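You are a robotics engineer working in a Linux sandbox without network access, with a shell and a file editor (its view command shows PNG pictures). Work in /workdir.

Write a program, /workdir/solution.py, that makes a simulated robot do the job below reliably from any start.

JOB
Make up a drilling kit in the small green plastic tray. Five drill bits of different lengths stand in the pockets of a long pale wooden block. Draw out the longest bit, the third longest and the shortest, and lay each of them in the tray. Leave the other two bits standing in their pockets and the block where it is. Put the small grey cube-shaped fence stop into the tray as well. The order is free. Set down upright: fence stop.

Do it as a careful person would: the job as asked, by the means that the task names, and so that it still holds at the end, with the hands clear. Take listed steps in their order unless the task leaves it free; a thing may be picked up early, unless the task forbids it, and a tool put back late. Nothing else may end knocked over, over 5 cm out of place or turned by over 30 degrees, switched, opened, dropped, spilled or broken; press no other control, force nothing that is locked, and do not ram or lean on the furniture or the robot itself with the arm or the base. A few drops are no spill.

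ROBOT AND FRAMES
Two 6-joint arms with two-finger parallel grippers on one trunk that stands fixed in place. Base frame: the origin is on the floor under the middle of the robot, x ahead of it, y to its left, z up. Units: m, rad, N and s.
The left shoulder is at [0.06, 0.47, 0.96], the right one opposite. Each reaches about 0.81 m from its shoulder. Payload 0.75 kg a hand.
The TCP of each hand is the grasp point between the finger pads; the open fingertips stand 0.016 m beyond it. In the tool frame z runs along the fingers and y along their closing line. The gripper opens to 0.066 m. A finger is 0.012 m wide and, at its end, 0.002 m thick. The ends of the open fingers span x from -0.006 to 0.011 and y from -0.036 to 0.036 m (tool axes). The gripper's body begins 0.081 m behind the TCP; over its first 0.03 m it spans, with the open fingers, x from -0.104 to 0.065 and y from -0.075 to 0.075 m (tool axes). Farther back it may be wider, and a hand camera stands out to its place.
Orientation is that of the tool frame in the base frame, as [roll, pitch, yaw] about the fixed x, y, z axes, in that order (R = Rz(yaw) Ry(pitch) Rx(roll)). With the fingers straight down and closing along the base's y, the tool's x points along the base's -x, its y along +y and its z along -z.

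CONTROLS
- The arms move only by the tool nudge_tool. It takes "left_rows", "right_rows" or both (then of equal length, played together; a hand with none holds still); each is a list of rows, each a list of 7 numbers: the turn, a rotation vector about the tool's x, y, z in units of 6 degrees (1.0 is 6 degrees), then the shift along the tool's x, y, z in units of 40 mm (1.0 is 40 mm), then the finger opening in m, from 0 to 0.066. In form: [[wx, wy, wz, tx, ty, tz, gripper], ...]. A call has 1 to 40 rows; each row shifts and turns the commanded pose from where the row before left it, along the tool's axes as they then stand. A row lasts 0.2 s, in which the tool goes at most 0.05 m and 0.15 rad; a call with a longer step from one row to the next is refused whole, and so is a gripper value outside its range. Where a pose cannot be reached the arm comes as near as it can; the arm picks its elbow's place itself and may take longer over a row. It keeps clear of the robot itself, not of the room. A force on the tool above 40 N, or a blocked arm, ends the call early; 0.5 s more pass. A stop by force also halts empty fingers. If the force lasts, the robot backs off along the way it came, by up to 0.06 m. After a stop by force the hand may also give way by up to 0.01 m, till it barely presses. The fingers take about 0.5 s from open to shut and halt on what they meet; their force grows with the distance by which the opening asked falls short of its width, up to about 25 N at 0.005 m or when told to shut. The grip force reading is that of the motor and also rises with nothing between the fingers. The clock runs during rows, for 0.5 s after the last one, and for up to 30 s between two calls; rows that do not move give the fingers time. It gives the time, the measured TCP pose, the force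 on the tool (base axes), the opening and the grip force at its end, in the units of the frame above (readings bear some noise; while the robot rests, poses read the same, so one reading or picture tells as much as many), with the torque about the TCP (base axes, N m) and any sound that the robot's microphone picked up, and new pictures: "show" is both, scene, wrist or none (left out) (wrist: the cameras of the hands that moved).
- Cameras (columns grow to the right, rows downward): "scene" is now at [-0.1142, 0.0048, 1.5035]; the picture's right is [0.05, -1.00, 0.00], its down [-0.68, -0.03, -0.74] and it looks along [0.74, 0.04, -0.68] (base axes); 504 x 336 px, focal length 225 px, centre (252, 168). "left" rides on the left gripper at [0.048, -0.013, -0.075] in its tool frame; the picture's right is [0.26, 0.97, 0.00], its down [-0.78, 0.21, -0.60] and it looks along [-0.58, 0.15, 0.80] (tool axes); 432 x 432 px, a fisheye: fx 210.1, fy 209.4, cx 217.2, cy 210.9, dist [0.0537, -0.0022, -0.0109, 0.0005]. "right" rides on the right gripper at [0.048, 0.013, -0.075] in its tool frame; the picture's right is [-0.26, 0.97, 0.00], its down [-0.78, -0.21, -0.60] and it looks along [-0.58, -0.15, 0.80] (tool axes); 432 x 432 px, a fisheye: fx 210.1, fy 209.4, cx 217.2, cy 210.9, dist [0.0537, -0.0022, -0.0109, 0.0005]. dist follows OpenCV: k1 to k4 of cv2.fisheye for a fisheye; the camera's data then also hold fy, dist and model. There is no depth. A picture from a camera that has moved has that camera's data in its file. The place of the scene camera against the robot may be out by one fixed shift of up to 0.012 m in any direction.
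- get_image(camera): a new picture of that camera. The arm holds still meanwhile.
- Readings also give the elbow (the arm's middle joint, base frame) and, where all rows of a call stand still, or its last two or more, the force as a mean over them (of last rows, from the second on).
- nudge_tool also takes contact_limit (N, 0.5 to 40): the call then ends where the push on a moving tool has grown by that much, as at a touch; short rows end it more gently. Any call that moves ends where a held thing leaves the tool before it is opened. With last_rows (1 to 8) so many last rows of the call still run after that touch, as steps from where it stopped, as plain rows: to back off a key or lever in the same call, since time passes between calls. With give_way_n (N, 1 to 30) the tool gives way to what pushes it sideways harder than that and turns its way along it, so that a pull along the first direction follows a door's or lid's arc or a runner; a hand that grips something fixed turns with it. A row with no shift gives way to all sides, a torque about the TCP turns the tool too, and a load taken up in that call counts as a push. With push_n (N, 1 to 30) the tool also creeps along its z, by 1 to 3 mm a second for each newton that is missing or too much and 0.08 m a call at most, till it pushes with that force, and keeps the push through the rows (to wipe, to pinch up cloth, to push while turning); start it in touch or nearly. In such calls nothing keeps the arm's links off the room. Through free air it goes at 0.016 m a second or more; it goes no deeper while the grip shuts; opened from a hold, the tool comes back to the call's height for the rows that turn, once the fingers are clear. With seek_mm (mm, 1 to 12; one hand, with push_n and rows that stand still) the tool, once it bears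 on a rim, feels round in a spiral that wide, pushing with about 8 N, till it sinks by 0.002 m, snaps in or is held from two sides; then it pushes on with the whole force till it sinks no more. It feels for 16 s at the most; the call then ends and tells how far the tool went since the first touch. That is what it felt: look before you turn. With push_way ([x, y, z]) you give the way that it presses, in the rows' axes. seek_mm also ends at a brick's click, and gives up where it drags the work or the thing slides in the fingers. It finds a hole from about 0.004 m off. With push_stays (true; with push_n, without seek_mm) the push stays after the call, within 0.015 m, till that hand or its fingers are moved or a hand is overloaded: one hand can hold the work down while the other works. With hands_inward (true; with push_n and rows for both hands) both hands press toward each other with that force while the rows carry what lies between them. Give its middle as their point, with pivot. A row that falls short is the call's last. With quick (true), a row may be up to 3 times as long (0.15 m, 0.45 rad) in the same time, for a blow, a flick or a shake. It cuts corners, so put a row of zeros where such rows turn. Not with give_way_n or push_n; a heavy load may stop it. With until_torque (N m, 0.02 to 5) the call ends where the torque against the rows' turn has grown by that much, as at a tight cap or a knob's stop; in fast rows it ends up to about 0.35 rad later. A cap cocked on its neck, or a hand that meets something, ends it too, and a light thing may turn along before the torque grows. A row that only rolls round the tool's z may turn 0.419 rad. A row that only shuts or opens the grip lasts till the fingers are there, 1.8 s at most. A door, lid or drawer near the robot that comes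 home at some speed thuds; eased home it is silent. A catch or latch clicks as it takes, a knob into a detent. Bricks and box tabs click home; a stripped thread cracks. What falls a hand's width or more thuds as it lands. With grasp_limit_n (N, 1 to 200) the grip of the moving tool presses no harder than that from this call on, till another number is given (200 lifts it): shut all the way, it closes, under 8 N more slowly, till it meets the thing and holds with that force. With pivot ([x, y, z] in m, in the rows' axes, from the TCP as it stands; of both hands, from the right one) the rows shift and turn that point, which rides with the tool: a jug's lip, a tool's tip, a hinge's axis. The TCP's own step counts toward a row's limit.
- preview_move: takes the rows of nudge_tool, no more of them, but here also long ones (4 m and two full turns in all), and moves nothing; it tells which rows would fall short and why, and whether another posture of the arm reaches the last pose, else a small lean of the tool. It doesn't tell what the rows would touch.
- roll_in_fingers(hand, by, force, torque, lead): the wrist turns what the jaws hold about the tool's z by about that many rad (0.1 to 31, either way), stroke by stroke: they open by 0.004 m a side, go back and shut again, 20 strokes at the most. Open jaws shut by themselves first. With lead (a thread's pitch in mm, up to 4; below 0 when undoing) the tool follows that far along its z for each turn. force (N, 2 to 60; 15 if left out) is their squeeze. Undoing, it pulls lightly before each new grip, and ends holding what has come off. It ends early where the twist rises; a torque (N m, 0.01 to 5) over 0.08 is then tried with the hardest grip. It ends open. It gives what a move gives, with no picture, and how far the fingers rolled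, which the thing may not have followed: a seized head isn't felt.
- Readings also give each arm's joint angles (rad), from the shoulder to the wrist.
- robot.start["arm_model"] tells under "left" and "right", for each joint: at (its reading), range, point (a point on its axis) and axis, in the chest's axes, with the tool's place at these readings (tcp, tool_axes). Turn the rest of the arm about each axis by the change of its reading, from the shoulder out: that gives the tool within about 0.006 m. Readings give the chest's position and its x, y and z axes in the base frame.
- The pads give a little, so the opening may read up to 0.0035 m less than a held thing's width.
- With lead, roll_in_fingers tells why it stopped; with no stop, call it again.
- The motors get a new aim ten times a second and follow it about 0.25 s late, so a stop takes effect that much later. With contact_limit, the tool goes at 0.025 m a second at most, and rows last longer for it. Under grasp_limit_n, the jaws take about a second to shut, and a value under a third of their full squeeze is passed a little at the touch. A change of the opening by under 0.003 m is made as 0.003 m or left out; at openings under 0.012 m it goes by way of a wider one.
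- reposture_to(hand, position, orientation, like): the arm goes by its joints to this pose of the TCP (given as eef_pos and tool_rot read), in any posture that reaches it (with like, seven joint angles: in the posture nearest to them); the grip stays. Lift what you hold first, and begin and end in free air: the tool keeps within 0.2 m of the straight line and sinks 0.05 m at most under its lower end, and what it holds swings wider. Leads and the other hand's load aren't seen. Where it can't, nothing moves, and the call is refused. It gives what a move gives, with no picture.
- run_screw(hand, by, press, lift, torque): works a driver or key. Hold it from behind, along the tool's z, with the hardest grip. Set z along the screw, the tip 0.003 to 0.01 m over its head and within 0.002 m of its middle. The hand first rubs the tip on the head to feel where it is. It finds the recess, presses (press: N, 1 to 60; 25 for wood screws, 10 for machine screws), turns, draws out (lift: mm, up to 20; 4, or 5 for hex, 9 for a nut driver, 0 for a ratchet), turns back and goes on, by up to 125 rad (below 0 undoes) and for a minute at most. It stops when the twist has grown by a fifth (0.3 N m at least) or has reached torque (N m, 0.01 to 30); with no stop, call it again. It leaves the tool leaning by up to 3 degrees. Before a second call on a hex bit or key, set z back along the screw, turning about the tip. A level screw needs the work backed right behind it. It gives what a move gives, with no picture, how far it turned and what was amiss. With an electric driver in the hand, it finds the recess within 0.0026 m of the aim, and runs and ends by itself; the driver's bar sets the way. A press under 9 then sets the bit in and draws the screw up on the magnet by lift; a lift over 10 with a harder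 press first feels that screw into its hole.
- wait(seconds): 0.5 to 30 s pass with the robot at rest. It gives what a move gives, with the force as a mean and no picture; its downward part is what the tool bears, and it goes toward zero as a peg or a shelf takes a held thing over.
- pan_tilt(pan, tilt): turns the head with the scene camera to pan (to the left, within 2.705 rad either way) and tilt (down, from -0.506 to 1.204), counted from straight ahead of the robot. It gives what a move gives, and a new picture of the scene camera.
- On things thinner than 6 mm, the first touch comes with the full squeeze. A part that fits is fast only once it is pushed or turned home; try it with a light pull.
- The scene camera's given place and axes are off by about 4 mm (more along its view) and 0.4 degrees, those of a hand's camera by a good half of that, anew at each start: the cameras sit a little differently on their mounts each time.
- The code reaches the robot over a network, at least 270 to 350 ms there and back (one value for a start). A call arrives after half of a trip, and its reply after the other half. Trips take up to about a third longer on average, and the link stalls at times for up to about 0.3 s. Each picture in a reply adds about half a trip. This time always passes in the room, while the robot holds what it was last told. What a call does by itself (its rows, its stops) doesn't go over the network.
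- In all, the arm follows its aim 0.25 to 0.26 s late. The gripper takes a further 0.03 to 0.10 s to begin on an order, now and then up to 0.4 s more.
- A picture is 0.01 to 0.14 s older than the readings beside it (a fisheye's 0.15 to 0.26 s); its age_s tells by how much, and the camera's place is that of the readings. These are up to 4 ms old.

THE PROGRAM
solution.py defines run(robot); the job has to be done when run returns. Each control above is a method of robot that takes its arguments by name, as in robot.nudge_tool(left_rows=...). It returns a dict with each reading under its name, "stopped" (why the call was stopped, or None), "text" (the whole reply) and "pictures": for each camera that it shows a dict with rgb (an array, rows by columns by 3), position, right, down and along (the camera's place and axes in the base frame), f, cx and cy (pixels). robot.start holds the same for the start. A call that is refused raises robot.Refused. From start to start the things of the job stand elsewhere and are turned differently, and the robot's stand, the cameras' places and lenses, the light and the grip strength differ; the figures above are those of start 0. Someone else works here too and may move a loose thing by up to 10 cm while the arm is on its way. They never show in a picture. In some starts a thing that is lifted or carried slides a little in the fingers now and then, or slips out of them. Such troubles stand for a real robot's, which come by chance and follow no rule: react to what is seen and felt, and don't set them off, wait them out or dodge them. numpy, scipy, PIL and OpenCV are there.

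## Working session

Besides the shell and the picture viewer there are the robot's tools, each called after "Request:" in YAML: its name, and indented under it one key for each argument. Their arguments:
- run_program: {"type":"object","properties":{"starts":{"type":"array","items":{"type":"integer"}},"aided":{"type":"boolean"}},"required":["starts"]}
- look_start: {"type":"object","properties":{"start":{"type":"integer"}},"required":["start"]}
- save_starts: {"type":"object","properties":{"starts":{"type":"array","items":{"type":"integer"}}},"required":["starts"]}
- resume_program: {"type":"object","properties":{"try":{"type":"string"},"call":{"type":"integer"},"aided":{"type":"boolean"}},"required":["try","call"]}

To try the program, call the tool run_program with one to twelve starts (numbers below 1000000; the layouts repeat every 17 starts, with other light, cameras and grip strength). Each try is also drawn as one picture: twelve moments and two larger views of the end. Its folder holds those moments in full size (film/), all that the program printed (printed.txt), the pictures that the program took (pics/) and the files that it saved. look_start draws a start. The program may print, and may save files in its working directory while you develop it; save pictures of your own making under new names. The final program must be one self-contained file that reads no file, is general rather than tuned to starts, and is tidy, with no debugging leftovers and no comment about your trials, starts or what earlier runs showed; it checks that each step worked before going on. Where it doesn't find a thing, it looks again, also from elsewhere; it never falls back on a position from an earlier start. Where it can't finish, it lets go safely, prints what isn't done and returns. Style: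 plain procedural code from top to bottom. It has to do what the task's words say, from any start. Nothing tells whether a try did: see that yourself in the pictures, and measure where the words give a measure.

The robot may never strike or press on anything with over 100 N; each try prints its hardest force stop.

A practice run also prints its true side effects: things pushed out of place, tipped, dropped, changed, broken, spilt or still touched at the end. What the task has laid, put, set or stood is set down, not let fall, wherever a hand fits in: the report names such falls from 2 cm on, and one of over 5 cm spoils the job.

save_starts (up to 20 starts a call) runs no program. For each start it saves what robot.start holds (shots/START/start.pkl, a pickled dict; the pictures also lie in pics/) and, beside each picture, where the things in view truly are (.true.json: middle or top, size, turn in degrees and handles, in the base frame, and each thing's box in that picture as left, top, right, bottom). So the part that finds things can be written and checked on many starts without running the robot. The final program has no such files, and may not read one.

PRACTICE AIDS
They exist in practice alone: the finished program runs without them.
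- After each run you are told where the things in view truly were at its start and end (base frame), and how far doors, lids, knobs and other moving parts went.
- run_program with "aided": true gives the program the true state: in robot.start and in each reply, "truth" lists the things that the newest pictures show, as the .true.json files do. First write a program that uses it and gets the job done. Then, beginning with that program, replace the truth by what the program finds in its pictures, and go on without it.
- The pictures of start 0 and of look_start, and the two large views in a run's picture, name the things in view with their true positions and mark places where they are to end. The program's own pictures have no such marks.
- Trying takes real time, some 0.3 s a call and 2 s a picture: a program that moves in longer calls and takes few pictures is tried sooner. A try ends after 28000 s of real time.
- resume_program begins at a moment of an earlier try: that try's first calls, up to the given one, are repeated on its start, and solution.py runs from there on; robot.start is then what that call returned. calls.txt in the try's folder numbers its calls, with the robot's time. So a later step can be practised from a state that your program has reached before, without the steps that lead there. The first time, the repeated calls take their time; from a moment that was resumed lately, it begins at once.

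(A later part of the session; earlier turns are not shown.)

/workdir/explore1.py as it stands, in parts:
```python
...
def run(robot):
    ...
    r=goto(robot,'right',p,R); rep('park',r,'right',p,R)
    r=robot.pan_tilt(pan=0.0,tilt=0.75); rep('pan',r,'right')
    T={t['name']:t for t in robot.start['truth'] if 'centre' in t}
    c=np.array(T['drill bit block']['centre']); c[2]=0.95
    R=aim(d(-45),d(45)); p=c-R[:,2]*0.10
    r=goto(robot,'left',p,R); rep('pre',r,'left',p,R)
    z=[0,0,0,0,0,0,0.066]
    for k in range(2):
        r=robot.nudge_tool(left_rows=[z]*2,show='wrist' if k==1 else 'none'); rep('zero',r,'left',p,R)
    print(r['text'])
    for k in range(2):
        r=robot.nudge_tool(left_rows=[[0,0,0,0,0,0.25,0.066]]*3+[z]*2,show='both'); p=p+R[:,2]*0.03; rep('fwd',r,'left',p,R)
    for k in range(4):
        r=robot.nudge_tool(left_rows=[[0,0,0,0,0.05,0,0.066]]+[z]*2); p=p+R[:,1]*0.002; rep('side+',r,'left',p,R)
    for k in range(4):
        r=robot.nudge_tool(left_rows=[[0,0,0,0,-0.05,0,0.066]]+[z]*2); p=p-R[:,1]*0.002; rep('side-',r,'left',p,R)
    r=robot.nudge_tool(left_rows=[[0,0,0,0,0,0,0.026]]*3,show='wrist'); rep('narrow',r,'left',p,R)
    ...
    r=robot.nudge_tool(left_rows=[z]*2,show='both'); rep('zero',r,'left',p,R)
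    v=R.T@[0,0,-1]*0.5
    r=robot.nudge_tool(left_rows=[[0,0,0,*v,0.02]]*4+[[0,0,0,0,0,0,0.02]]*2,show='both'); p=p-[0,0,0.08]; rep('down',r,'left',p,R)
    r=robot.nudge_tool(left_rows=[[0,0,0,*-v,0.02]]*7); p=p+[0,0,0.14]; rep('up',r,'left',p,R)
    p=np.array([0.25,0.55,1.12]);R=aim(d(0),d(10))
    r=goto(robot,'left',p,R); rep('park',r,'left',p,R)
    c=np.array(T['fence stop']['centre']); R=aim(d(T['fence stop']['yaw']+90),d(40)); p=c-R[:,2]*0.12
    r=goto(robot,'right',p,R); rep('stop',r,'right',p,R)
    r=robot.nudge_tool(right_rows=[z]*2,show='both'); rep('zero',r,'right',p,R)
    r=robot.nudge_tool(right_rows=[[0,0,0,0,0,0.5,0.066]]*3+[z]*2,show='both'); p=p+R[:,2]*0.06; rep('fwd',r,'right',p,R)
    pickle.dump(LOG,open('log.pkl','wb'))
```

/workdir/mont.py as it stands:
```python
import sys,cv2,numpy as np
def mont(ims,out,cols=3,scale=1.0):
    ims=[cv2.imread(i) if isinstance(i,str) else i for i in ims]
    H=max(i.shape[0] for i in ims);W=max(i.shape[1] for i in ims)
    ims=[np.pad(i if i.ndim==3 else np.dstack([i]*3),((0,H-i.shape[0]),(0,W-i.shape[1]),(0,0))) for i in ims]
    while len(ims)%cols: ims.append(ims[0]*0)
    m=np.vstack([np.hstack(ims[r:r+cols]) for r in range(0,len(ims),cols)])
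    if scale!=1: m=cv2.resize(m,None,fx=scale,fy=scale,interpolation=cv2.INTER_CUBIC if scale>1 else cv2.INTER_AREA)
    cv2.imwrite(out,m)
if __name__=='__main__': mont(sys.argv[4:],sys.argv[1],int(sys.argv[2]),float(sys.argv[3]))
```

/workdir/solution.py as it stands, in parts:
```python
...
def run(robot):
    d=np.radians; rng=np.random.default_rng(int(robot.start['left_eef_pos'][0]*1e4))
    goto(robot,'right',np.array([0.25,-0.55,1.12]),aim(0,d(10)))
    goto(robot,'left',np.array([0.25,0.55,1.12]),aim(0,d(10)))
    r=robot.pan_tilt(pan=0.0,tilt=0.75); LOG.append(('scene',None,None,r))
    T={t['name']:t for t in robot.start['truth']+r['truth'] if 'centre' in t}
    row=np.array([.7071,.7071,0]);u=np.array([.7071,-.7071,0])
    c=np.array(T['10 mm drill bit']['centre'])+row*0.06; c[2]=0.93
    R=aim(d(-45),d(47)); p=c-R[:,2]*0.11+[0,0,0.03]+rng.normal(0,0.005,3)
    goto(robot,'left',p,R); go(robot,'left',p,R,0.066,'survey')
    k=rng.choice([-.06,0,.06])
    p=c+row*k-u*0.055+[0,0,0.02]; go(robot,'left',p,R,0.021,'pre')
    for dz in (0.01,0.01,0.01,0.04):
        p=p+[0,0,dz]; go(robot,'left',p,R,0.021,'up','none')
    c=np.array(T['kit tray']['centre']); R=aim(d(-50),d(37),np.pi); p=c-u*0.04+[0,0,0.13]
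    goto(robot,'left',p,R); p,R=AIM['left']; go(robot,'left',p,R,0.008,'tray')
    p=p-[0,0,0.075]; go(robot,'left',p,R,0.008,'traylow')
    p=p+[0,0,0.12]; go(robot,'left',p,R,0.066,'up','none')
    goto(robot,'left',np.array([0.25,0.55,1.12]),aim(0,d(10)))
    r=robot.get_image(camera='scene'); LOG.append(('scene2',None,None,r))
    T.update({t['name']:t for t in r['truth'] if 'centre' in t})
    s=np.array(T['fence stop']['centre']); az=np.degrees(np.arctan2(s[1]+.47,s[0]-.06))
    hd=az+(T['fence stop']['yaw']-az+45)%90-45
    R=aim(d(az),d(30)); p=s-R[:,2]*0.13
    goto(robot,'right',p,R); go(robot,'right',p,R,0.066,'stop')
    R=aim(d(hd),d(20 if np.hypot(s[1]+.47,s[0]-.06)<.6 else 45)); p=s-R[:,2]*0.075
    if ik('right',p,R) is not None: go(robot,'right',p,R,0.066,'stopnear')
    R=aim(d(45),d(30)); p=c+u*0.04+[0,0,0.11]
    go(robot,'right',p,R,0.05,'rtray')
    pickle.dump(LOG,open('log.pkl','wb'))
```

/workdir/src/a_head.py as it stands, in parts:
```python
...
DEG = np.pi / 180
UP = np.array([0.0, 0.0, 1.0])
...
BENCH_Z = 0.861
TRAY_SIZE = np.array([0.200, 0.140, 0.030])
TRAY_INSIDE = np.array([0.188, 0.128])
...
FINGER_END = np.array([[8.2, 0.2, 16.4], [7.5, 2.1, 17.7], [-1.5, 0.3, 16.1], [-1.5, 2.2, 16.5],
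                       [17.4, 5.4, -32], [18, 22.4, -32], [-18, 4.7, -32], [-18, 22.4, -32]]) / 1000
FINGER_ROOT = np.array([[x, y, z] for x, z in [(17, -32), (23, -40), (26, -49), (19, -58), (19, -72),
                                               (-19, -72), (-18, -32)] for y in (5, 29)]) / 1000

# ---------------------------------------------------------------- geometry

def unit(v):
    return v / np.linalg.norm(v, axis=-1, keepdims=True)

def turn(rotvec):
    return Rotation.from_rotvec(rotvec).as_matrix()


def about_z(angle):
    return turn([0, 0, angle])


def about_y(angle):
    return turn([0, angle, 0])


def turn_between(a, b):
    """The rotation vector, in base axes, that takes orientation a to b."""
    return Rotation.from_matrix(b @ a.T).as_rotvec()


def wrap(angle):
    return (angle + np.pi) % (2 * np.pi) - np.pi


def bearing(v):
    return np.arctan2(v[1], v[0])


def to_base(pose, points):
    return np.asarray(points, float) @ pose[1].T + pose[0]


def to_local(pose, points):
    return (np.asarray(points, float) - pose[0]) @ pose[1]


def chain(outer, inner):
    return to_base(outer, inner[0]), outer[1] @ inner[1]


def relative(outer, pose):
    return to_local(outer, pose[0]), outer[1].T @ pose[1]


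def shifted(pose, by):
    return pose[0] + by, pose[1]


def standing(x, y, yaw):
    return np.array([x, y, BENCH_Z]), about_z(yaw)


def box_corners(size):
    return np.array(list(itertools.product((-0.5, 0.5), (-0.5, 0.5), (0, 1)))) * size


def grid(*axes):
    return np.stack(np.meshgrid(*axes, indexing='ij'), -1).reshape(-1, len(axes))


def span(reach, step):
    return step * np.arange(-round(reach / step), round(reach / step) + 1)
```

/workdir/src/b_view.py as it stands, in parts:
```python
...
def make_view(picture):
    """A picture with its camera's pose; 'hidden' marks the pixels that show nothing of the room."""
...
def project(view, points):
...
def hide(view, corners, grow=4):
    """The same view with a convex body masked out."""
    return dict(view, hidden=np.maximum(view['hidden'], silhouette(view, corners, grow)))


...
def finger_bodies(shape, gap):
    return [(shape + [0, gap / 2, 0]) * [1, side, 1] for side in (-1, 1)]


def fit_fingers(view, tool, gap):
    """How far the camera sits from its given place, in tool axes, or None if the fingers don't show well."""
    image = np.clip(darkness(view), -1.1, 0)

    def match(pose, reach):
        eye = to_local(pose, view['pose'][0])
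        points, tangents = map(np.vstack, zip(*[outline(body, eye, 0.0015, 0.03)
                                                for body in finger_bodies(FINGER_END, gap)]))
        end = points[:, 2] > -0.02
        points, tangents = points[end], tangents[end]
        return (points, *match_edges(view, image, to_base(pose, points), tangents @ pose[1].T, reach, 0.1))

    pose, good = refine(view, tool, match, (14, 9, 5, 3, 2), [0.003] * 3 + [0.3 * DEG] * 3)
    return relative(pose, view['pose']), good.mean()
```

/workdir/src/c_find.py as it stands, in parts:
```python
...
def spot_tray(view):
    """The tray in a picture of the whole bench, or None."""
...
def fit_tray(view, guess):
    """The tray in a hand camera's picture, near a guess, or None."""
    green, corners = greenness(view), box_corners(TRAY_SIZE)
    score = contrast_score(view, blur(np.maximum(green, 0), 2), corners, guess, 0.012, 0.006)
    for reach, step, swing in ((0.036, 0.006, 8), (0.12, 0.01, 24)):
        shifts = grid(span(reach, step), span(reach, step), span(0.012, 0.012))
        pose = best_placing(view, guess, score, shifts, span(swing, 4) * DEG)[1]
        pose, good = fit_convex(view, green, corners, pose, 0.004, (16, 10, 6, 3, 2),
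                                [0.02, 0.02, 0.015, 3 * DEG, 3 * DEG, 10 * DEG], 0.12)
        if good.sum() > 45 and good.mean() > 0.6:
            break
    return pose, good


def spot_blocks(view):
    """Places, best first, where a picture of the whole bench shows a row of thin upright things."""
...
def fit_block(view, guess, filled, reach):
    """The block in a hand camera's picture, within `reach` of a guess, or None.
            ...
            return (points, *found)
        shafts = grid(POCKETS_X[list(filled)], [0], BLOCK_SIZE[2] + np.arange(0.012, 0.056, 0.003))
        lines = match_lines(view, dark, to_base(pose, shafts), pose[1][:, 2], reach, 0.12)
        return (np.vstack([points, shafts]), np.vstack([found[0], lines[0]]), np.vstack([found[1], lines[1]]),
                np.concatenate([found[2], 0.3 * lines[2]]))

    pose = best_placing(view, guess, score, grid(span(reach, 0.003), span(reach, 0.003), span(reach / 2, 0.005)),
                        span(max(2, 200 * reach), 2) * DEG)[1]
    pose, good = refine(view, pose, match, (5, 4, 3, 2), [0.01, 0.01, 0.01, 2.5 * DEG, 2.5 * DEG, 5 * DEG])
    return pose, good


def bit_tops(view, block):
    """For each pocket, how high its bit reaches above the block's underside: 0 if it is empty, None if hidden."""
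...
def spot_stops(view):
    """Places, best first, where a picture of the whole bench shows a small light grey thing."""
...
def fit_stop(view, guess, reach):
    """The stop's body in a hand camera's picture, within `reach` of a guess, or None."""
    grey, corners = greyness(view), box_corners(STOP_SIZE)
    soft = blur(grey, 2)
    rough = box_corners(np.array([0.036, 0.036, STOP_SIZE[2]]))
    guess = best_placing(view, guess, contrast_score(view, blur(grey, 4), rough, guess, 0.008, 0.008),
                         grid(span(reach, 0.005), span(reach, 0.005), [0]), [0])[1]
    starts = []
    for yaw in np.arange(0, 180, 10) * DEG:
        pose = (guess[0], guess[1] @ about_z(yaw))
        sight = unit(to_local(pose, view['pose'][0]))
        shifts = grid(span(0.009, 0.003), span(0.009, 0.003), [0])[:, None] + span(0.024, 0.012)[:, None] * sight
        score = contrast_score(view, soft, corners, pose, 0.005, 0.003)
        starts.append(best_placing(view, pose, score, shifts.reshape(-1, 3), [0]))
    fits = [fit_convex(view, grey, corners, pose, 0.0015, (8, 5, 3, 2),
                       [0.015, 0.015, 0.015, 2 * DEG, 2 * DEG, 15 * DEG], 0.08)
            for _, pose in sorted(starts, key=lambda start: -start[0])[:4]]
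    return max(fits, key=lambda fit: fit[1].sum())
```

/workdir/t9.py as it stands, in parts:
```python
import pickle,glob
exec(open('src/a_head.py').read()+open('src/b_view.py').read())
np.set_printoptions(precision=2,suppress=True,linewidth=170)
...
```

```bash
cd /workdir && df -h . | tail -1 && python3 - <<'E'
import re
s=open('src/a_head.py').read()
s=s.replace('''def about_z(angle):
    return turn([0, 0, angle])


def about_y(angle):
    return turn([0, angle, 0])
''','''def about_z(angle):
    c, s = np.cos(angle), np.sin(angle)
    return np.array([[c, -s, 0], [s, c, 0], [0, 0, 1]])


def about_y(angle):
    c, s = np.cos(angle), np.sin(angle)
    return np.array([[c, 0, s], [0, 1, 0], [-s, 0, c]])
''')
s=s.replace('''def shifted(pose, by):''','''def tool_for(thing, held):
    """The tool's pose that brings a thing, held at a pose in the tool frame, to a pose in the room."""
    axes = thing[1] @ held[1].T
    return thing[0] - axes @ held[0], axes


def shifted(pose, by):''')
s=s.replace('''

# ---------------------------------------------------------------- geometry
''','''PAD = np.array([0.0025, 0.0, 0.005])
OPEN = 0.066


class Trouble(Exception):
    """A step did not work out."""


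# ---------------------------------------------------------------- geometry
''')
open('src/a_head.py','w').write(s)

s=open('src/c_find.py').read()
s=s.replace('''        if good.sum() > 45 and good.mean() > 0.6:
            break
    return pose, good
''','''        if good.sum() > 45 and good.mean() > 0.7:
            return pose
    return None
''')
s=s.replace('''2.5 * DEG, 5 * DEG])
    return pose, good
''','''2.5 * DEG, 5 * DEG])
    return pose if good.sum() > 30 and good.mean() > 0.65 else None
''')
s=s.replace('''    return max(fits, key=lambda fit: fit[1].sum())
''','''    pose, good = max(fits, key=lambda fit: fit[1].sum())
    return pose if good.sum() > 70 and good.mean() > 0.75 else None
''')
open('src/c_find.py','w').write(s)
E
cat > src/d_arm.py <<'E'

# ---------------------------------------------------------------- the arms

# The six joints: waist, shoulder, elbow, forearm roll, wrist pitch, wrist roll.
SHOULDERS = {'left': np.array([0.06, 0.47, 0.96]), 'right': np.array([0.06, -0.47, 0.96])}
JOINT_SIGNS = {'left': np.array([-1, 1, 1, -1, 1, -1]), 'right': np.ones(6)}
UPPER_ARM, FOREARM, HAND_LENGTH, ELBOW_BEND = 0.3059, 0.300, 0.1998, 0.1974
JOINTS_LOW = np.array([-2.0, -1.5, 0.55, -2.6, 0.2, -2.92])
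JOINTS_HIGH = np.array([2.0, 1.15, 2.8, 2.6, 2.05, 2.92])

# By how much friction and weight keep each joint's reading above its aim, as the joint rises and as it falls.
LAG_RISING = np.array([-0.08, 0.45, -0.1, -0.25, -0.1, -0.25]) * DEG
LAG_FALLING = np.array([0.08, 2.1, 0.65, 0.25, 0.4, 0.25]) * DEG


def pointing(heading, tilt, roll=0.0):
    """Tool axes whose fingers lean from straight down toward a heading; at roll 0 the camera is below them."""
    return about_z(heading) @ about_y(np.pi - tilt) @ about_z(roll)


def forward(hand, joints):
    waist = about_z(joints[0])
    upper_arm, forearm = waist @ about_y(joints[1] + ELBOW_BEND), waist @ about_y(joints[1] + joints[2])
    axes = forearm @ about_z(joints[3]) @ about_y(joints[4]) @ about_z(joints[5])
    return SHOULDERS[hand] + UPPER_ARM * upper_arm[:, 2] + FOREARM * forearm[:, 2] + HAND_LENGTH * axes[:, 2], axes


def inverse(hand, pose):
    """The joints for a pose; the arm is straight where the pose lies beyond its reach."""
    wrist = pose[0] - HAND_LENGTH * pose[1][:, 2] - SHOULDERS[hand]
    far = np.linalg.norm(wrist)
    waist, slope = bearing(wrist), np.arccos(wrist[2] / far)
    upper_arm = slope - np.arccos(min(1, (far ** 2 + UPPER_ARM ** 2 - FOREARM ** 2) / (2 * far * UPPER_ARM)))
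    forearm = slope + np.arccos(min(1, (far ** 2 + FOREARM ** 2 - UPPER_ARM ** 2) / (2 * far * FOREARM)))
    rest = (about_z(waist) @ about_y(forearm)).T @ pose[1]
    return np.array([waist, upper_arm - ELBOW_BEND, forearm - upper_arm + ELBOW_BEND, bearing(rest[:, 2]),
                     np.arccos(np.clip(rest[2, 2], -1, 1)), np.arctan2(rest[2, 1], -rest[2, 0])])


def can_reach(cell, hand, *poses):
    joints = np.array([inverse(hand, pose) for pose in poses]) - cell[hand]['offsets']
    return bool(np.all((joints > JOINTS_LOW) & (joints < JOINTS_HIGH)))


def nearer_hand(point):
    return min(SHOULDERS, key=lambda hand: np.linalg.norm(point - SHOULDERS[hand]))


def read_joints(cell, hand):
    return np.delete(cell['reply'][hand + '_joint angles'], 2) * JOINT_SIGNS[hand]


def read_gap(cell, hand):
    return cell['reply'][hand + '_finger_gap']


def hand_pose(cell, hand):
    """Where the tool is, by the joints' readings and their offsets as the camera has shown them."""
    return forward(hand, read_joints(cell, hand) + cell[hand]['offsets'])


def swing_to(cell, hand, pose):
    """Go by the joints, through free air. This also makes the arm's aim known again after a stop."""
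    arm, before = cell[hand], read_joints(cell, hand)
    aim = inverse(hand, pose) - arm['offsets']
    position, axes = forward(hand, aim)
    cell['reply'] = cell['robot'].reposture_to(
        hand=hand, position=position.tolist(), orientation=Rotation.from_matrix(axes).as_euler('xyz').tolist(),
        like=np.insert(aim * JOINT_SIGNS[hand], 2, 0).tolist())
    moved = read_joints(cell, hand) - before
    arm.update(aim=aim, ways=np.sign(moved) * (np.abs(moved) > 0.5 * DEG))
    check_not_stopped(cell, hand)


def check_not_stopped(cell, hand):
    if cell['reply']['stopped']:
        cell[hand]['aim'] = None
        raise Trouble(f"the {hand} arm was stopped ({cell['reply']['stopped']})")


def play(cell, hand, aims, **options):
    """Lead the arm's aim through a list of joint angles, one row for each."""
    arm = cell[hand]
    poses = [forward(hand, joints) for joints in [arm['aim'], *aims]]
    steps = [relative(a, b) for a, b in zip(poses, poses[1:])]
    rows = [[*(Rotation.from_matrix(axes).as_rotvec() / (6 * DEG)).tolist(), *(shift / 0.04).tolist(), arm['gap']]
            for shift, axes in steps]
    for first in range(0, len(rows), 40):
        cell['reply'] = cell['robot'].nudge_tool(**{hand + '_rows': rows[first:first + 40]}, **options)
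        arm['aim'] = aims[min(first + 40, len(aims)) - 1]
        check_not_stopped(cell, hand)


def straight_path(hand, start, goal, pace):
    """Joint angles that take the TCP along a straight line, in steps of at most `pace`."""
    end, origin = inverse(hand, goal), forward(hand, start)[0]

    def at(share):
        mixed = start + share * (end - start)
        joints = inverse(hand, (origin + share * (goal[0] - origin), forward(hand, mixed)[1]))
        return mixed + wrap(joints - mixed)

    samples = [forward(hand, at(share))[1] for share in np.linspace(0, 1, 11)]
    swing = 10 * max(np.linalg.norm(turn_between(a, b)) for a, b in zip(samples, samples[1:]))
    count = 1 + int(max(np.linalg.norm(goal[0] - origin) / pace, swing / 0.12))
    return [at(step / count) for step in range(1, count + 1)]


def travel(cell, hand, *goals, pace=0.02):
    """Take the tool along straight lines through some poses, leading each joint by its lag."""
    arm, joints = cell[hand], read_joints(cell, hand)
    lag, path, aims = joints - arm['aim'], [joints + arm['offsets']], []
    for goal in goals:
        path += straight_path(hand, path[-1], goal, pace)
    for wanted in path[1:] - arm['offsets']:
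        ways = np.sign(wanted - joints) * (np.abs(wanted - joints) > 0.05 * DEG)
        turning, band = (ways != 0) & (ways != arm['ways']), LAG_FALLING - LAG_RISING
        if turning.any():
            lag = lag + turning * np.where(ways > 0, np.clip(LAG_RISING - lag, -band, 0),
                                           np.clip(LAG_FALLING - lag, 0, band))
            aims.append(joints - lag)
        arm['ways'], joints = np.where(ways, ways, arm['ways']), np.where(ways, wanted, joints)
        aims.append(joints - lag)
    play(cell, hand, aims + aims[-1:])


def move_to(cell, hand, *goals, pace=0.02, within=0.002):
    """Travel, then correct till the readings show the tool at the last pose."""
    for _ in range(4):
        travel(cell, hand, *goals, pace=pace)
        goals = goals[-1:]
        miss = np.linalg.norm(hand_pose(cell, hand)[0] - goals[0][0])
        if miss < within:
            return
    if miss > within + 0.006:
        raise Trouble(f'the {hand} hand does not get to its place')


def set_gap(cell, hand, gap):
    cell[hand]['gap'] = gap
    play(cell, hand, [cell[hand]['aim']] * 3)
    return read_gap(cell, hand)


def park(cell, hand):
    """Put an arm out to its side, where it hides nothing from the scene camera."""
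    swing_to(cell, hand, (SHOULDERS[hand] * [0, 1.17, 0] + [0.25, 0, 1.12], pointing(0, 10 * DEG)))


# ---------------------------------------------------------------- looking with a hand

def look(cell, hand):
    """A picture from a hand's camera, posed by the corrected joints and with the fingers masked out."""
    arm = cell[hand]
    play(cell, hand, [arm['aim']], show='wrist')
    reply, gap = cell['reply'], read_gap(cell, hand)
    view = make_view(reply['pictures'][hand])
    as_read = np.array(reply[hand + '_eef_pos']), Rotation.from_euler('xyz', reply[hand + '_tool_rot']).as_matrix()
    if arm['gap'] > 0:
        arm['mount'] = fit_fingers(view, as_read, gap) or arm['mount']
    tool = hand_pose(cell, hand)
    view['pose'] = chain(tool, arm['mount'] or relative(as_read, view['pose']))
    for body in finger_bodies(FINGER_END, gap) + finger_bodies(FINGER_ROOT, gap):
        view = hide(view, to_base(tool, body))
    return view


def level_by(cell, hand, seen):
    """Correct the joints' offsets by a thing that stands level on the bench. Gives the thing's corrected pose."""
    joints = read_joints(cell, hand) + cell[hand]['offsets']
    in_tool = relative(forward(hand, joints), seen)

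    def misfit(change):
        position, axes = chain(forward(hand, joints + change), in_tool)
        return np.array([*axes[:2, 2] / (0.8 * DEG), (position[2] - BENCH_Z) / 0.002])

    doubt = np.diag((np.array([0.7, 0.7, 1, 2, 2, 6]) * DEG) ** 2)
    error = misfit(np.zeros(6))
    slope = np.stack([(misfit(d) - error) / 1e-5 for d in np.eye(6) * 1e-5], 1)
    cell[hand]['offsets'] -= doubt @ slope.T @ np.linalg.solve(slope @ doubt @ slope.T + np.eye(3), error)
    return chain(hand_pose(cell, hand), in_tool)


def clearance(points, boxes):
    """How near some points come to some boxes, each a pose and a size."""
    return min(np.linalg.norm(np.maximum(np.abs(to_local(pose, points) - UP * size / 2) - size / 2, 0), axis=1).min()
               for pose, size in boxes)


def hull_points(corners, count):
    """Points over the faces of a convex body."""
    return np.vstack([np.linspace(a, b, count) for a, b in itertools.combinations(corners, 2)])


def hand_points(gap):
    """Points over the fingers and the front of the gripper's body, in the tool frame."""
    body = grid(np.linspace(-0.104, 0.065, 20), np.linspace(-0.075, 0.075, 18), [-0.081])
    return np.vstack([body] + [hull_points(corners, 7) for corners in finger_bodies(FINGER_END, gap)]
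                     + finger_bodies(FINGER_ROOT, gap))


def tray_walls(tray):
    middle, thickness = (TRAY_SIZE[:2] + TRAY_INSIDE) / 4, (TRAY_SIZE[:2] - TRAY_INSIDE) / 2
    return [(shifted(tray, side * middle[axis] * tray[1][:, axis]),
             np.where(np.arange(3) == axis, thickness[axis], TRAY_SIZE)) for axis in (0, 1) for side in (-1, 1)]
E
python3 - <<'E'
s=open('/workdir/src/b_view.py').read()
s=s.replace('''"""How far the camera sits from its given place, in tool axes, or None if the fingers don't show well."""''','''"""The camera's pose in the tool frame, as the fingers in its picture show it; None if they don't show well."""''')
s=s.replace("    return relative(pose, view['pose']), good.mean()","    return relative(pose, view['pose']) if good.mean() > 0.6 else None")
open('/workdir/src/b_view.py','w').write(s)
E
cat > t18.py <<'E'
import pickle,glob,time,json
for f in ('a_head','b_view','c_find','d_arm'): exec(open(f'/workdir/src/{f}.py').read())
np.set_printoptions(precision=1,suppress=True,linewidth=170)
_refine=refine
def refine(*a):
    p,g=_refine(*a); print(round(g.mean(),2),end=' '); return p,g
for s in (0,1,2,3,4,5,6,7,8,9,10,12):
    for tag,h,aim,r in pickle.load(open(f'/workdir/runs/004_start{s}/log.pkl','rb')):
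        if h in r.get('pictures',{}):
            tool=np.array(r[h+'_eef_pos']),Rotation.from_euler('xyz',r[h+'_tool_rot']).as_matrix()
            m=fit_fingers(make_view(r['pictures'][h]),tool,r[h+'_finger_gap'])
            print(None if m is None else m[0]*1000,end=' ')
            q=read_joints({'reply':r},h); assert np.abs(inverse(h,forward(h,q))-q).max()<1e-6 and np.abs(forward(h,q)[0]-tool[0]).max()<.002
    print()
E
python3 t18.py
```

```text
/dev/vda        252G  1.8G   80G   3% /
0.96 [ 48.6 -13.1 -75.9] 0.99 [ 48.3 -12.8 -75.6] 0.99 [ 47.6 -12.6 -73.9] 0.98 [ 47.8 -12.7 -74.7] 1.0 [ 46.3  11.7 -74.3] 0.98 [ 46.6  11.7 -74.5] 1.0 [ 46.5  11.5 -74.4] 
0.82 [ 46.3 -11.7 -75.9] 0.98 [ 46.4 -11.2 -76.2] 1.0 [ 46.6 -11.4 -76.4] 0.98 [ 47.2 -11.5 -78.2] 1.0 [ 47.1  13.8 -73. ] 1.0 [ 47.   14.  -73.4] 1.0 [ 47.1  13.9 -73. ] 
0.9 [ 51.6 -12.1 -77.2] 0.98 [ 51.7 -11.9 -77.3] 1.0 [ 51.7 -12.1 -77.2] 0.99 [ 51.6 -12.1 -77. ] 0.99 [ 47.4  13.6 -73.4] 0.94 [ 47.6  13.4 -74.2] 1.0 [ 47.3  13.3 -72.9] 
0.92 [ 48.8 -10.4 -76.1] 0.99 [ 48.  -10.  -73.8] 0.99 [ 48.4 -10.3 -74.2] 0.99 [ 48.2 -10.4 -74.6] 1.0 [ 47.1  11.7 -75.7] 1.0 [ 47.2  11.8 -76.3] 1.0 [ 46.9  11.4 -75.3] 
0.97 [ 47.8 -14.3 -74.4] 0.95 [ 47.8 -13.9 -74.6] 0.98 [ 48.3 -14.5 -75. ] 1.0 [ 48.4 -14.7 -75.7] 1.0 [ 45.7  11.6 -76.7] 1.0 [ 45.9  11.6 -76.6] 0.98 [ 45.8  11.5 -76.5] 
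0.89 [ 46.1 -12.6 -71.2] 0.95 [ 46.6 -12.3 -72.4] 1.0 [ 47.3 -12.4 -73.7] 0.99 [ 47.1 -12.5 -73.7] 0.98 [ 45.5  12.5 -71.1] 1.0 [ 45.5  12.5 -71. ] 1.0 [ 45.4  12.4 -71. ] 
0.9 [ 47.9  -9.7 -72.5] 0.99 [ 48.4  -9.7 -73.8] 0.99 [ 49.3  -9.8 -76.1] 0.98 [ 49.4  -9.8 -76.6] 1.0 [ 50.   11.  -73.6] 1.0 [ 49.9  10.9 -73.7] 1.0 [ 50.3  11.  -74. ] 
0.92 [ 45.8 -12.2 -73.4] 0.92 [ 46.4 -12.3 -75.3] 1.0 [ 47.3 -12.4 -77.1] 1.0 [ 47.3 -12.5 -77.5] 1.0 [ 49.4  11.7 -77.9] 0.97 [ 49.2  11.6 -77.9] 0.99 [ 49.4  11.6 -77.9] 
0.93 [ 44.8 -11.2 -70.3] 0.98 [ 44.8 -11.1 -70.4] 1.0 [ 45.7 -11.5 -72.7] 1.0 [ 47.  -11.9 -76.5] 1.0 [ 45.9  10.8 -74.5] 0.98 [ 45.8  11.  -74.3] 0.98 [ 45.7  10.8 -74.3] 
0.92 [ 49.  -12.3 -78.2] 0.98 [ 48.9 -11.9 -77.8] 1.0 [ 48.3 -11.9 -77. ] 1.0 [ 48.5 -12.  -77.7] 1.0 [ 48.2  12.7 -74.2] 1.0 [ 48.2  12.6 -74.4] 0.99 [ 48.3  12.5 -74.2] 
0.93 [ 50.4 -11.9 -79.6] 0.98 [ 50.3 -11.8 -79.7] 1.0 [ 49.9 -11.9 -78.7] 1.0 [ 49.8 -11.9 -78.9] 1.0 [ 47.8  10.2 -74. ] 1.0 [ 47.7  10.1 -74.3] 1.0 [ 47.9  10.2 -74.4] 
0.98 [ 50.8 -11.7 -77. ] 0.93 [ 50.4 -11.4 -76.3] 1.0 [ 50.  -11.4 -75.5] 1.0 [ 50.  -11.3 -75.8] 1.0 [ 45.8  11.3 -74.8] 1.0 [ 45.9  11.2 -74.7] 1.0 [ 45.9  11.3 -75. ] 
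```

```bash
cd /workdir && sed -i 's/if good.mean() > 0.6 else None$/if good.mean() > 0.8 else None/' src/b_view.py && cat > src/e_task.py <<'E'

# ---------------------------------------------------------------- the bench

def look_over_bench(cell, pan=0.0, tilt=0.75):
    """A picture from the scene camera, with both arms out of its way."""
    for hand in SHOULDERS:
        park(cell, hand)
    cell['reply'] = cell['robot'].pan_tilt(pan=pan, tilt=tilt)
    return make_view(cell['reply']['pictures']['scene'])


def facing_away(pose, axis, hand):
    """The same pose, turned half round if need be so that its x or y points away from a shoulder."""
    away = pose[1][:, axis] @ (pose[0] - SHOULDERS[hand]) > 0
    return pose if away else (pose[0], pose[1] @ about_z(np.pi))


def viewing_pose(cell, hand, point, distance, least_tilt):
    """A pose from which a hand's camera sees a point on the bench."""
    for tilt in np.arange(least_tilt, 65 * DEG, 5 * DEG):
        axes = pointing(bearing(point - SHOULDERS[hand]), tilt)
        pose = point - distance * axes[:, 2], axes
        if can_reach(cell, hand, pose):
            return pose
    raise Trouble(f'the {hand} hand cannot get near enough to look')


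def see_tray(cell, hand, view):
    tray = fit_tray(view, cell['tray'])
    if tray is None:
        raise Trouble('the tray does not show in the hand camera')
    cell['tray'] = level_by(cell, hand, tray)


# ---------------------------------------------------------------- the fence stop

def stop_points():
    return hull_points(box_corners(STOP_SIZE), 5)


def plan_setting_down(cell, hand, held, gap):
    """Where in the far end of the tray a stop that is held so can be stood, in the tray's frame, or None."""
    tray, hand_shape, walls = cell['tray'], hand_points(gap + 0.014), tray_walls(cell['tray'])
    knob_room = hull_points(box_corners(STOP_SIZE + [0, 2 * KNOB_LENGTH, 0]), 5)
    for x, y in sorted(grid(np.arange(0.035, 0.061, 0.005), span(0.025, 0.005)),
                       key=lambda spot: -spot[0] + 0.5 * abs(spot[1] + 0.025)):
        options = []
        for yaw in np.arange(0, 360, 15) * DEG:
            spot = np.array([x, y, TRAY_FLOOR]), about_z(yaw)
            tool = tool_for(chain(tray, spot), held)
            if can_reach(cell, hand, tool, shifted(tool, 0.06 * UP)):
                room = clearance(np.vstack([to_base(tool, hand_shape), to_base(chain(tray, spot), knob_room)]), walls)
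                options.append((room, spot))
        room, spot = max(options, key=lambda option: option[0], default=(0, None))
        if room > 0.008:
            return spot
    return None


def plan_stop_grip(cell, hand, stop):
    """The tool's pose in the stop's frame for a grip by which it can be brought into the tray, or None."""
    shape, walls = hand_points(OPEN), tray_walls(cell['tray'])
    toward = bearing(to_local(stop, 2 * stop[0] - SHOULDERS[hand]))
    grips = itertools.product(np.arange(4) * np.pi / 2, np.arange(15, 61, 5) * DEG)
    for heading, tilt in sorted(grips, key=lambda grip: grip[1] + 0.2 * abs(wrap(grip[0] - toward))):
        axes = pointing(heading, tilt)
        grip = KNOB_HEIGHT * UP - axes @ PAD, axes
        tool = chain(stop, grip)
        if (can_reach(cell, hand, tool, over_stop(tool), shifted(tool, 0.05 * UP))
                and clearance(to_base(tool, shape), walls) > 0.008
                and plan_setting_down(cell, hand, relative(grip, (np.zeros(3), np.eye(3))), STOP_SIZE[0])):
            return grip
    return None


def over_stop(tool):
    return shifted(tool, 0.03 * UP - 0.03 * tool[1][:, 2])


def grip_stop(cell, hand):
    """Find the stop with the hand's camera and shut the fingers on it. Gives its pose in the tool frame."""
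    set_gap(cell, hand, OPEN)
    move_to(cell, hand, viewing_pose(cell, hand, cell['stop'][0] + 0.02 * UP, 0.14, 30 * DEG), within=0.01)
    view = look(cell, hand)
    stop = fit_stop(view, cell['stop'], 0.04) or fit_stop(view, cell['stop'], 0.12)
    if stop is None:
        raise Trouble('the fence stop does not show in the hand camera')
    cell['stop'] = stop
    grip = plan_stop_grip(cell, hand, stop)
    if grip is None:
        raise Trouble('the fence stop cannot be reached')
    for stage in (over_stop, lambda tool: tool):
        for _ in range(3):
            move_to(cell, hand, stage(chain(stop, grip)), pace=0.012)
            seen = fit_stop(look(cell, hand), stop, 0.015)
            if seen is None:
                raise Trouble('the fence stop is no longer where it was')
            stop = min([(seen[0], seen[1] @ about_z(half)) for half in (0, np.pi)],
                       key=lambda pose: np.linalg.norm(turn_between(pose[1], stop[1])))
            if np.linalg.norm(stage(chain(stop, grip))[0] - hand_pose(cell, hand)[0]) < 0.004:
                break
    held = relative(hand_pose(cell, hand), stop)
    if not STOP_SIZE[1] - 0.005 < set_gap(cell, hand, 0.0) < STOP_SIZE[0] + 0.005:
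        raise Trouble('the fingers did not close on the fence stop')
    return held


def put_stop(cell):
    hand = nearer_hand(cell['stop'][0])
    swing_to(cell, hand, viewing_pose(cell, hand, cell['tray'][0], 0.19, 35 * DEG))
    see_tray(cell, hand, look(cell, hand))
    held = grip_stop(cell, hand)
    gap = read_gap(cell, hand)
    look(cell, hand)
    spot = plan_setting_down(cell, hand, held, gap)
    move_to(cell, hand, shifted(hand_pose(cell, hand), 0.05 * UP), pace=0.01, within=0.005)
    look(cell, hand)
    move_to(cell, hand, shifted(tool_for(chain(cell['tray'], spot), held), 0.047 * UP), within=0.004)
    view = look(cell, hand)
    see_tray(cell, hand, hide(view, to_base(chain(hand_pose(cell, hand), held), box_corners(STOP_SIZE)), 8))
    down = tool_for(chain(cell['tray'], spot), held)
    move_to(cell, hand, shifted(down, 0.04 * UP), shifted(down, 0.008 * UP), pace=0.008)
    look(cell, hand)
    travel(cell, hand, shifted(down, -0.002 * UP), pace=0.004)
    look(cell, hand)
    set_gap(cell, hand, min(OPEN, gap + 0.014))
    look(cell, hand)
    move_to(cell, hand, shifted(down, 0.07 * UP), pace=0.01, within=0.01)
    look(cell, hand)
    park(cell, hand)


# ---------------------------------------------------------------- the drill bits

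def measure_bits(cell, hand):
    """Look along the block's row. Gives the length of the bit in each filled pocket."""
    set_gap(cell, hand, OPEN)
    for rise in (0.05, 0.07, 0.035):
        axes = cell['block'][1] @ pointing(np.pi / 2, 47 * DEG)
        swing_to(cell, hand, (cell['block'][0] + (0.085 + rise) * UP - 0.11 * axes[:, 2], axes))
        view = look(cell, hand)
        block = fit_block(view, cell['block'], None, 0.04)
        if block is not None:
            tops = bit_tops(view, block)
            cell['block'] = level_by(cell, hand, block)
            if None not in tops:
                return {pocket: top - POCKET_FLOOR for pocket, top in enumerate(tops) if top > 0}
    raise Trouble('the bits in the block could not be measured')


def see_block(cell, hand, reach):
    block = fit_block(look(cell, hand), cell['block'], list(cell['standing']), reach)
    if block is None:
        raise Trouble('the block does not show in the hand camera')
    cell['block'] = level_by(cell, hand, block)


def draw_bit(cell, hand, pocket):
    """Grip a standing bit and lift it clear of the others. Gives the pose of its foot in the tool frame."""
    foot = np.array([POCKETS_X[pocket], 0, POCKET_FLOOR]), np.eye(3)
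    rise = POCKET_FLOOR + max(cell['standing'].values()) + 0.012
    for tilt in np.arange(47, 63, 3) * DEG:
        axes = pointing(np.pi / 2, tilt)
        grip = foot[0] + (cell['standing'][pocket] - 0.03) * UP - axes @ PAD, axes
        before, clear = shifted(grip, [0, -0.034, 0.012]), (np.array([grip[0][0], grip[0][1] + 0.02, rise]), axes)
        if can_reach(cell, hand, *[chain(cell['block'], pose) for pose in (grip, before, clear)]):
            break
    set_gap(cell, hand, 0.020)
    move_to(cell, hand, chain(cell['block'], shifted(before, [0, -0.025, 0.015])), within=0.005)
    see_block(cell, hand, 0.021)
    for stage in (before, grip):
        for _ in range(4):
            move_to(cell, hand, chain(cell['block'], stage), pace=0.008, within=0.0012)
            see_block(cell, hand, 0.009)
            if np.all(np.abs(to_local(cell['block'], hand_pose(cell, hand)[0]) - stage[0]) < [0.002, 0.004, 0.005]):
                break
    held = relative(hand_pose(cell, hand), chain(cell['block'], foot))
    set_gap(cell, hand, 0.0)
    look(cell, hand)
    tool = relative(cell['block'], hand_pose(cell, hand))
    lifted = shifted(tool, (rise - tool[0][2]) * UP)
    move_to(cell, hand, chain(cell['block'], shifted(tool, 0.028 * UP)), pace=0.005, within=0.004)
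    look(cell, hand)
    move_to(cell, hand, chain(cell['block'], lifted), chain(cell['block'], shifted(lifted, [0, 0.02, 0])), pace=0.012, within=0.005)
    look(cell, hand)
    del cell['standing'][pocket]
    return held


def lay_bit(cell, hand, held, lane):
    """Carry a held bit over the tray and lay it down along a lane, its foot toward the far end."""
    up = held[1][:, 2]
    tilt = 85 * DEG - np.arctan2(-up[0], -up[2])
    for heading in np.array([0, -5, 5, -10, 10, -15, 15, -20, 20]) * DEG:
        axes = pointing(heading, tilt, np.pi)
        depth = -min(corners @ axes[2] for corners in FINGER_END)
        down = np.array([-0.045, lane, TRAY_FLOOR + depth + 0.002]), axes
        if can_reach(cell, hand, chain(cell['tray'], down), chain(cell['tray'], shifted(down, 0.1 * UP))):
            break
    over = chain(cell['tray'], down)
    move_to(cell, hand, shifted(over, (hand_pose(cell, hand)[0][2] - over[0][2]) * UP), shifted(over, 0.05 * UP), within=0.005)
    see_tray(cell, hand, look(cell, hand))
    down = chain(cell['tray'], down)
    move_to(cell, hand, shifted(down, 0.04 * UP), shifted(down, 0.008 * UP), pace=0.008)
    look(cell, hand)
    travel(cell, hand, down, pace=0.004)
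    look(cell, hand)
    set_gap(cell, hand, 0.020)
    look(cell, hand)
    move_to(cell, hand, shifted(down, 0.06 * UP), pace=0.01, within=0.01)
    look(cell, hand)
    move_to(cell, hand, shifted(down, 0.15 * UP), within=0.01)


def put_bits(cell):
    hand = nearer_hand(cell['block'][0])
    cell['standing'] = measure_bits(cell, hand)
    print(cell['standing'])
    ranked = sorted(cell['standing'], key=cell['standing'].get, reverse=True)
    for pocket, lane in zip(ranked[::2], (0.028, 0.0, -0.028)):
        axes = cell['block'][1] @ pointing(np.pi / 2, 47 * DEG)
        move_to(cell, hand, (to_base(cell['block'], [POCKETS_X[pocket], -0.07, 0.17]), axes), within=0.01)
        lay_bit(cell, hand, draw_bit(cell, hand, pocket), lane)
    measure_bits(cell, hand)
    park(cell, hand)


def run(robot):
    cell = {'robot': robot, 'reply': robot.start}
    for hand in SHOULDERS:
        cell[hand] = {'aim': None, 'ways': np.zeros(6), 'offsets': np.zeros(6), 'mount': None, 'gap': OPEN}
    view = look_over_bench(cell)
    block = spot_blocks(view)[0][1]
    cell['block'] = facing_away(block, 1, nearer_hand(block[0]))
    cell['tray'] = facing_away(spot_tray(view), 0, nearer_hand(block[0]))
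    for attempt in range(3):
        cell['stop'] = spot_stops(view)[0][1]
        try:
            put_stop(cell)
            break
        except Trouble as trouble:
            print(trouble)
            hand = nearer_hand(cell['stop'][0])
            swing_to(cell, hand, shifted(hand_pose(cell, hand), 0.1 * UP))
            view = look_over_bench(cell)
    try:
        put_bits(cell)
    except Trouble as trouble:
        print(trouble)
    look_over_bench(cell)
E
cat > src/z_dev.py <<'E'


# ================================================================ development only
import pickle, sys, copy, time as _time, traceback
np.set_printoptions(precision=1, suppress=True, linewidth=200)
_LOG = []
def _where():
    f = sys._getframe(2); out = []
    while f is not None and f.f_code.co_name != '_run':
        if f.f_code.co_name not in ('play', 'wrapped', 'run', '<listcomp>'): out.append(f'{f.f_code.co_name}:{f.f_lineno}')
        if f.f_code.co_name == 'run': break
        f = f.f_back
    return out[::-1]
class _Robot:
    def __init__(self, robot):
        self.robot = robot; self.start = robot.start; self.Refused = robot.Refused
    def __getattr__(self, name):
        def call(**k):
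            f = sys._getframe(1)
            while f is not None and 'cell' not in f.f_locals: f = f.f_back
            state = copy.deepcopy({a: b for a, b in f.f_locals['cell'].items() if a not in ('robot', 'reply') and not a.startswith('view')}) if f else None
            r = getattr(self.robot, name)(**k)
            _LOG.append({'name': name, 'args': k, 'reply': r, 'where': _where(), 'cell': state, 'notes': []})
            if r.get('stopped'): print('call', len(_LOG), 'STOPPED', r['stopped'], _LOG[-1]['where'])
            return r
        return call
def _watch(name, keep):
    inner = globals()[name]
    def wrapped(*a, **k):
        t = _time.time(); n = len(_LOG)
        try:
            out = inner(*a, **k)
        finally:
            pass
        if _LOG: _LOG[-1]['notes'].append((name, keep(a, k, out), round(_time.time() - t, 2)))
        return out
    globals()[name] = wrapped
for _n in ('fit_stop', 'fit_block', 'fit_tray', 'bit_tops', 'level_by', 'plan_stop_grip', 'plan_setting_down', 'fit_held_bit', 'fit_lying_bit', 'fit_held_stop'):
    if _n in globals(): _watch(_n, lambda a, k, out: out)
_watch('travel', lambda a, k, out: (a[1], a[-1], hand_pose(a[0], a[1])))
_watch('refine', lambda a, k, out: (int(out[1].sum()), round(float(out[1].mean()), 2) if len(out[1]) else 0))
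_run = run
def run(robot):
    try:
        _run(_Robot(robot))
    except Exception:
        traceback.print_exc(file=sys.stdout)
    finally:
        print('calls', len(_LOG), 'pictures', sum(len(e['reply'].get('pictures') or {}) for e in _LOG))
        pickle.dump(_LOG, open('log.pkl', 'wb'))
E
cat > build.sh <<'E'
#!/bin/sh
cd /workdir
if [ "$1" = final ]; then cat src/[a-y]_*.py > solution.py; else cat src/[a-z]_*.py > solution.py; fi
python3 -m py_compile solution.py && wc -l solution.py
E
chmod +x build.sh; ./build.sh
cat > dev.py <<'E'
import pickle,glob,time,json,sys,os
for f in sorted(glob.glob('/workdir/src/[a-y]_*.py')): exec(compile(open(f).read(),f,'exec'))
from mont import mont
np.set_printoptions(precision=1,suppress=True,linewidth=190)
def tool_of(r,h): return np.array(r[h+'_eef_pos']),Rotation.from_euler('xyz',r[h+'_tool_rot']).as_matrix()
def truth(rs):
    T={}
    for r in rs:
        for t in r.get('truth',[]):
            if 'centre' in t: T[t['name']]=t
    return T
def tpose(t): return standing(t['centre'][0],t['centre'][1],t['yaw']*DEG)
def perr(p,q):
    if p is None: return 'None'
    w=turn_between(q[1],p[1])
    if abs(w[2])>np.pi/2: w=turn_between(q[1],p[1]@about_z(np.pi))
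    return f'{(p[0]-q[0])*1000} {w/DEG}'
def canvas(v,k=2): return cv2.resize(np.clip(v['rgb'][:,:,::-1],0,255).astype(np.uint8),None,fx=k,fy=k,interpolation=cv2.INTER_CUBIC)
def dots(im,v,P,col=(0,0,255),k=2):
    for p in project(v,P): cv2.circle(im,tuple(((p+.5)*k).astype(int)),1,col,-1)
def rundir(s,run=None):
    return sorted(glob.glob(f'/workdir/runs/{run or "*"}_start{s}'))[-1]
def log(s,run=None): return pickle.load(open(rundir(s,run)+'/log.pkl','rb'))
def truth0(s):
    T=truth([{'truth':json.load(open(f))['things']} for f in glob.glob(f'/workdir/shots/{s%17}/pics/*.true.json')])
    b=standing(*(np.array(T['10 mm drill bit']['centre'][:2])+.0424),45*DEG)
    return {'tray':tpose(T['kit tray']),'block':b,'stop':tpose(T['fence stop'])}
class Replay:
    def __init__(s,r): s.r=r
    def __getattr__(s,n): return lambda **k: s.r
def hand_of(e): return 'left' if 'left_rows' in e['args'] else 'right' if 'right_rows' in e['args'] else e['args'].get('hand')
def relook(e):
    import copy
    c=copy.deepcopy(e['cell']); c['robot']=Replay(e['reply']); c['reply']=e['reply']; h=hand_of(e)
    return c,h,look(c,h)
def pic(e,label=None):
    p=list(e['reply']['pictures'].values())[0]; im=np.ascontiguousarray(np.asarray(p['rgb'])[:,:,::-1]).astype(np.uint8)
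    if label: cv2.putText(im,label,(4,im.shape[0]-8),0,0.5,(0,255,255),1)
    return im
E
cat > t19.py <<'E'
from dev import *
for s in range(17):
    T=truth0(s); cell={'tray':facing_away(T['tray'],0,'left'),'left':{'offsets':np.zeros(6)},'right':{'offsets':np.zeros(6)}}
    t=time.time(); g=plan_stop_grip(cell,'right',T['stop'])
    if g is None: print(s,None,time.time()-t); continue
    held=relative(g,(np.zeros(3),np.eye(3))); sp=plan_setting_down(cell,'right',held,0.05)
    tool=chain(T['stop'],g); d=tool_for(chain(cell['tray'],sp),held)
    print(s,'tilt',round(np.degrees(np.arccos(-g[1][2,2]))),inverse('right',tool)/DEG,sp[0]*1000,round(bearing(d[1][:,2])/DEG),inverse('right',d)/DEG,round(time.time()-t,2))
E
python3 t19.py
```

```text
1012 solution.py
0 tilt 50 [ 14.1  58.6  40.   43.4  49.4 -62.5] [60. -5.  4.] 135 [  22.8   49.8   56.3   45.5   95.7 -116.6] 0.09
1 tilt 15 [ 19.8  30.9  78.8   7.6  56.9 -28.6] [ 60. -15.   4.] 135 [  33.2   36.2   68.6   15.    78.7 -105.2] 0.06
2 tilt 20 [ 20.8  50.3  44.5  12.8  69.5 -40. ] [ 50. -20.   4.] 90 [ 35.4  47.6  48.9  17.   72.4 -58.1] 0.07
3 tilt 15 [ 37.   38.6  65.1 -11.2  65.6  46.7] [ 60. -15.   4.] -45 [ 49.7  46.4  50.  -15.   85.   96.2] 0.05
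4 tilt 15 [33.1 48.5 47.  -9.2 72.6 38. ] [ 50. -20.   4.] 0 [ 44.1  48.8  45.5 -10.7  75.   45.9] 0.06
5 tilt 15 [ 15.5  33.5  74.2   6.7  58.5 -25.3] [ 60. -15.   4.] 135 [  33.2   36.2   68.6   15.    78.7 -105.2] 0.06
6 tilt 15 [ 31.1  36.6  68.8   5.2  60.4 -19.9] [ 60. -15.   4.] -45 [ 50.2  34.5  71.7 -15.4  75.7  99.3] 0.06
7 tilt 15 [ 21.4  48.2  47.5   9.9  72.9 -41.6] [ 60. -15.   4.] -45 [ 44.6  45.9  51.  -15.1  83.2  91.4] 0.04
8 tilt 40 [ 34.6  53.7  44.7 -35.1  58.4  62.2] [ 60. -10.   4.] 135 [  20.3   49.5   52.    36.    96.3 -116.4] 0.07
9 tilt 15 [ 34.4  22.7  92.6 -12.2  54.   47.7] [ 60. -15.   4.] 135 [  38.7   34.7   71.3   15.4   76.1 -100.3] 0.06
10 tilt 15 [25.7 41.2 60.5 -9.7 66.5 39.7] [ 60. -15.   4.] -45 [ 39.4  46.7  49.6 -15.1  82.5  86.2] 0.04
11 tilt 50 [ 20.9  55.8  45.4  45.5  48.4 -66. ] [60. -5.  4.] 135 [  22.8   49.8   56.3   45.5   95.7 -116.6] 0.09
12 tilt 40 [ 26.8  51.1  49.8   9.3  39.9 -14.2] [ 60. -10.   4.] -45 [ 54.2  29.9  88.1 -41.2  74.4 115.2] 0.07
13 tilt 40 [ 22.1  52.8  46.4  28.7  50.  -47.5] [ 45. -25.   4.] 30 [ 38.2  31.   86.1 -13.2  23.8  18.4] 0.11
14 tilt 15 [ 25.1  49.4  45.1   2.7  70.7 -10.5] [ 60. -15.   4.] -45 [ 39.4  46.7  49.6 -15.1  82.5  86.2] 0.04
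15 tilt 20 [ 29.8  47.5  49.7  12.1  66.5 -37.4] [ 60. -15.   4.] -45 [ 51.5  47.1  49.7 -19.9  85.8  98.4] 0.04
16 None 0.006842374801635742
```

```bash
cd /workdir && cat > t20.py <<'E'
from dev import *
T=truth0(16); cell={'tray':facing_away(T['tray'],0,'left'),'left':{'offsets':np.zeros(6)},'right':{'offsets':np.zeros(6)}}
stop=T['stop']; print(relative(cell['tray'],stop)[0]*1000)
for tilt in range(15,61,5):
    axes=pointing(np.pi/2,tilt*DEG); tool=chain(stop,(KNOB_HEIGHT*UP-axes@PAD,axes))
    print(tilt,inverse('right',tool)/DEG,can_reach(cell,'right',tool,over_stop(tool),shifted(tool,.05*UP)),clearance(to_base(tool,hand_points(OPEN)),tray_walls(cell['tray']))*1000)
E
python3 t20.py
```

```text
[140.7  57.3   0. ]
15 [ 27.3  67.   11.3   4.   87.3 -15.4] False 0.0
20 [ 26.8  60.   25.8   5.7  75.  -16.7] False 0.0
25 [ 26.4  52.2  42.1   7.9  61.8 -18.9] True 0.0
30 [ 25.9  47.7  52.3  10.8  51.7 -21.7] True 0.0
35 [ 25.4  44.5  60.2  14.8  42.6 -25.6] True 0.0
40 [ 25.   42.1  66.7  20.7  34.3 -31.3] True 0.0
45 [ 24.5  40.4  72.3  29.7  26.9 -40.2] True 0.0
50 [ 24.1  39.4  77.   44.4  20.8 -54.9] True 0.0
55 [ 23.7  38.8  81.1  67.6  17.1 -78. ] True 0.0
60 [  23.3   38.8   84.4   95.6   17.1 -106. ] True 0.0
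```

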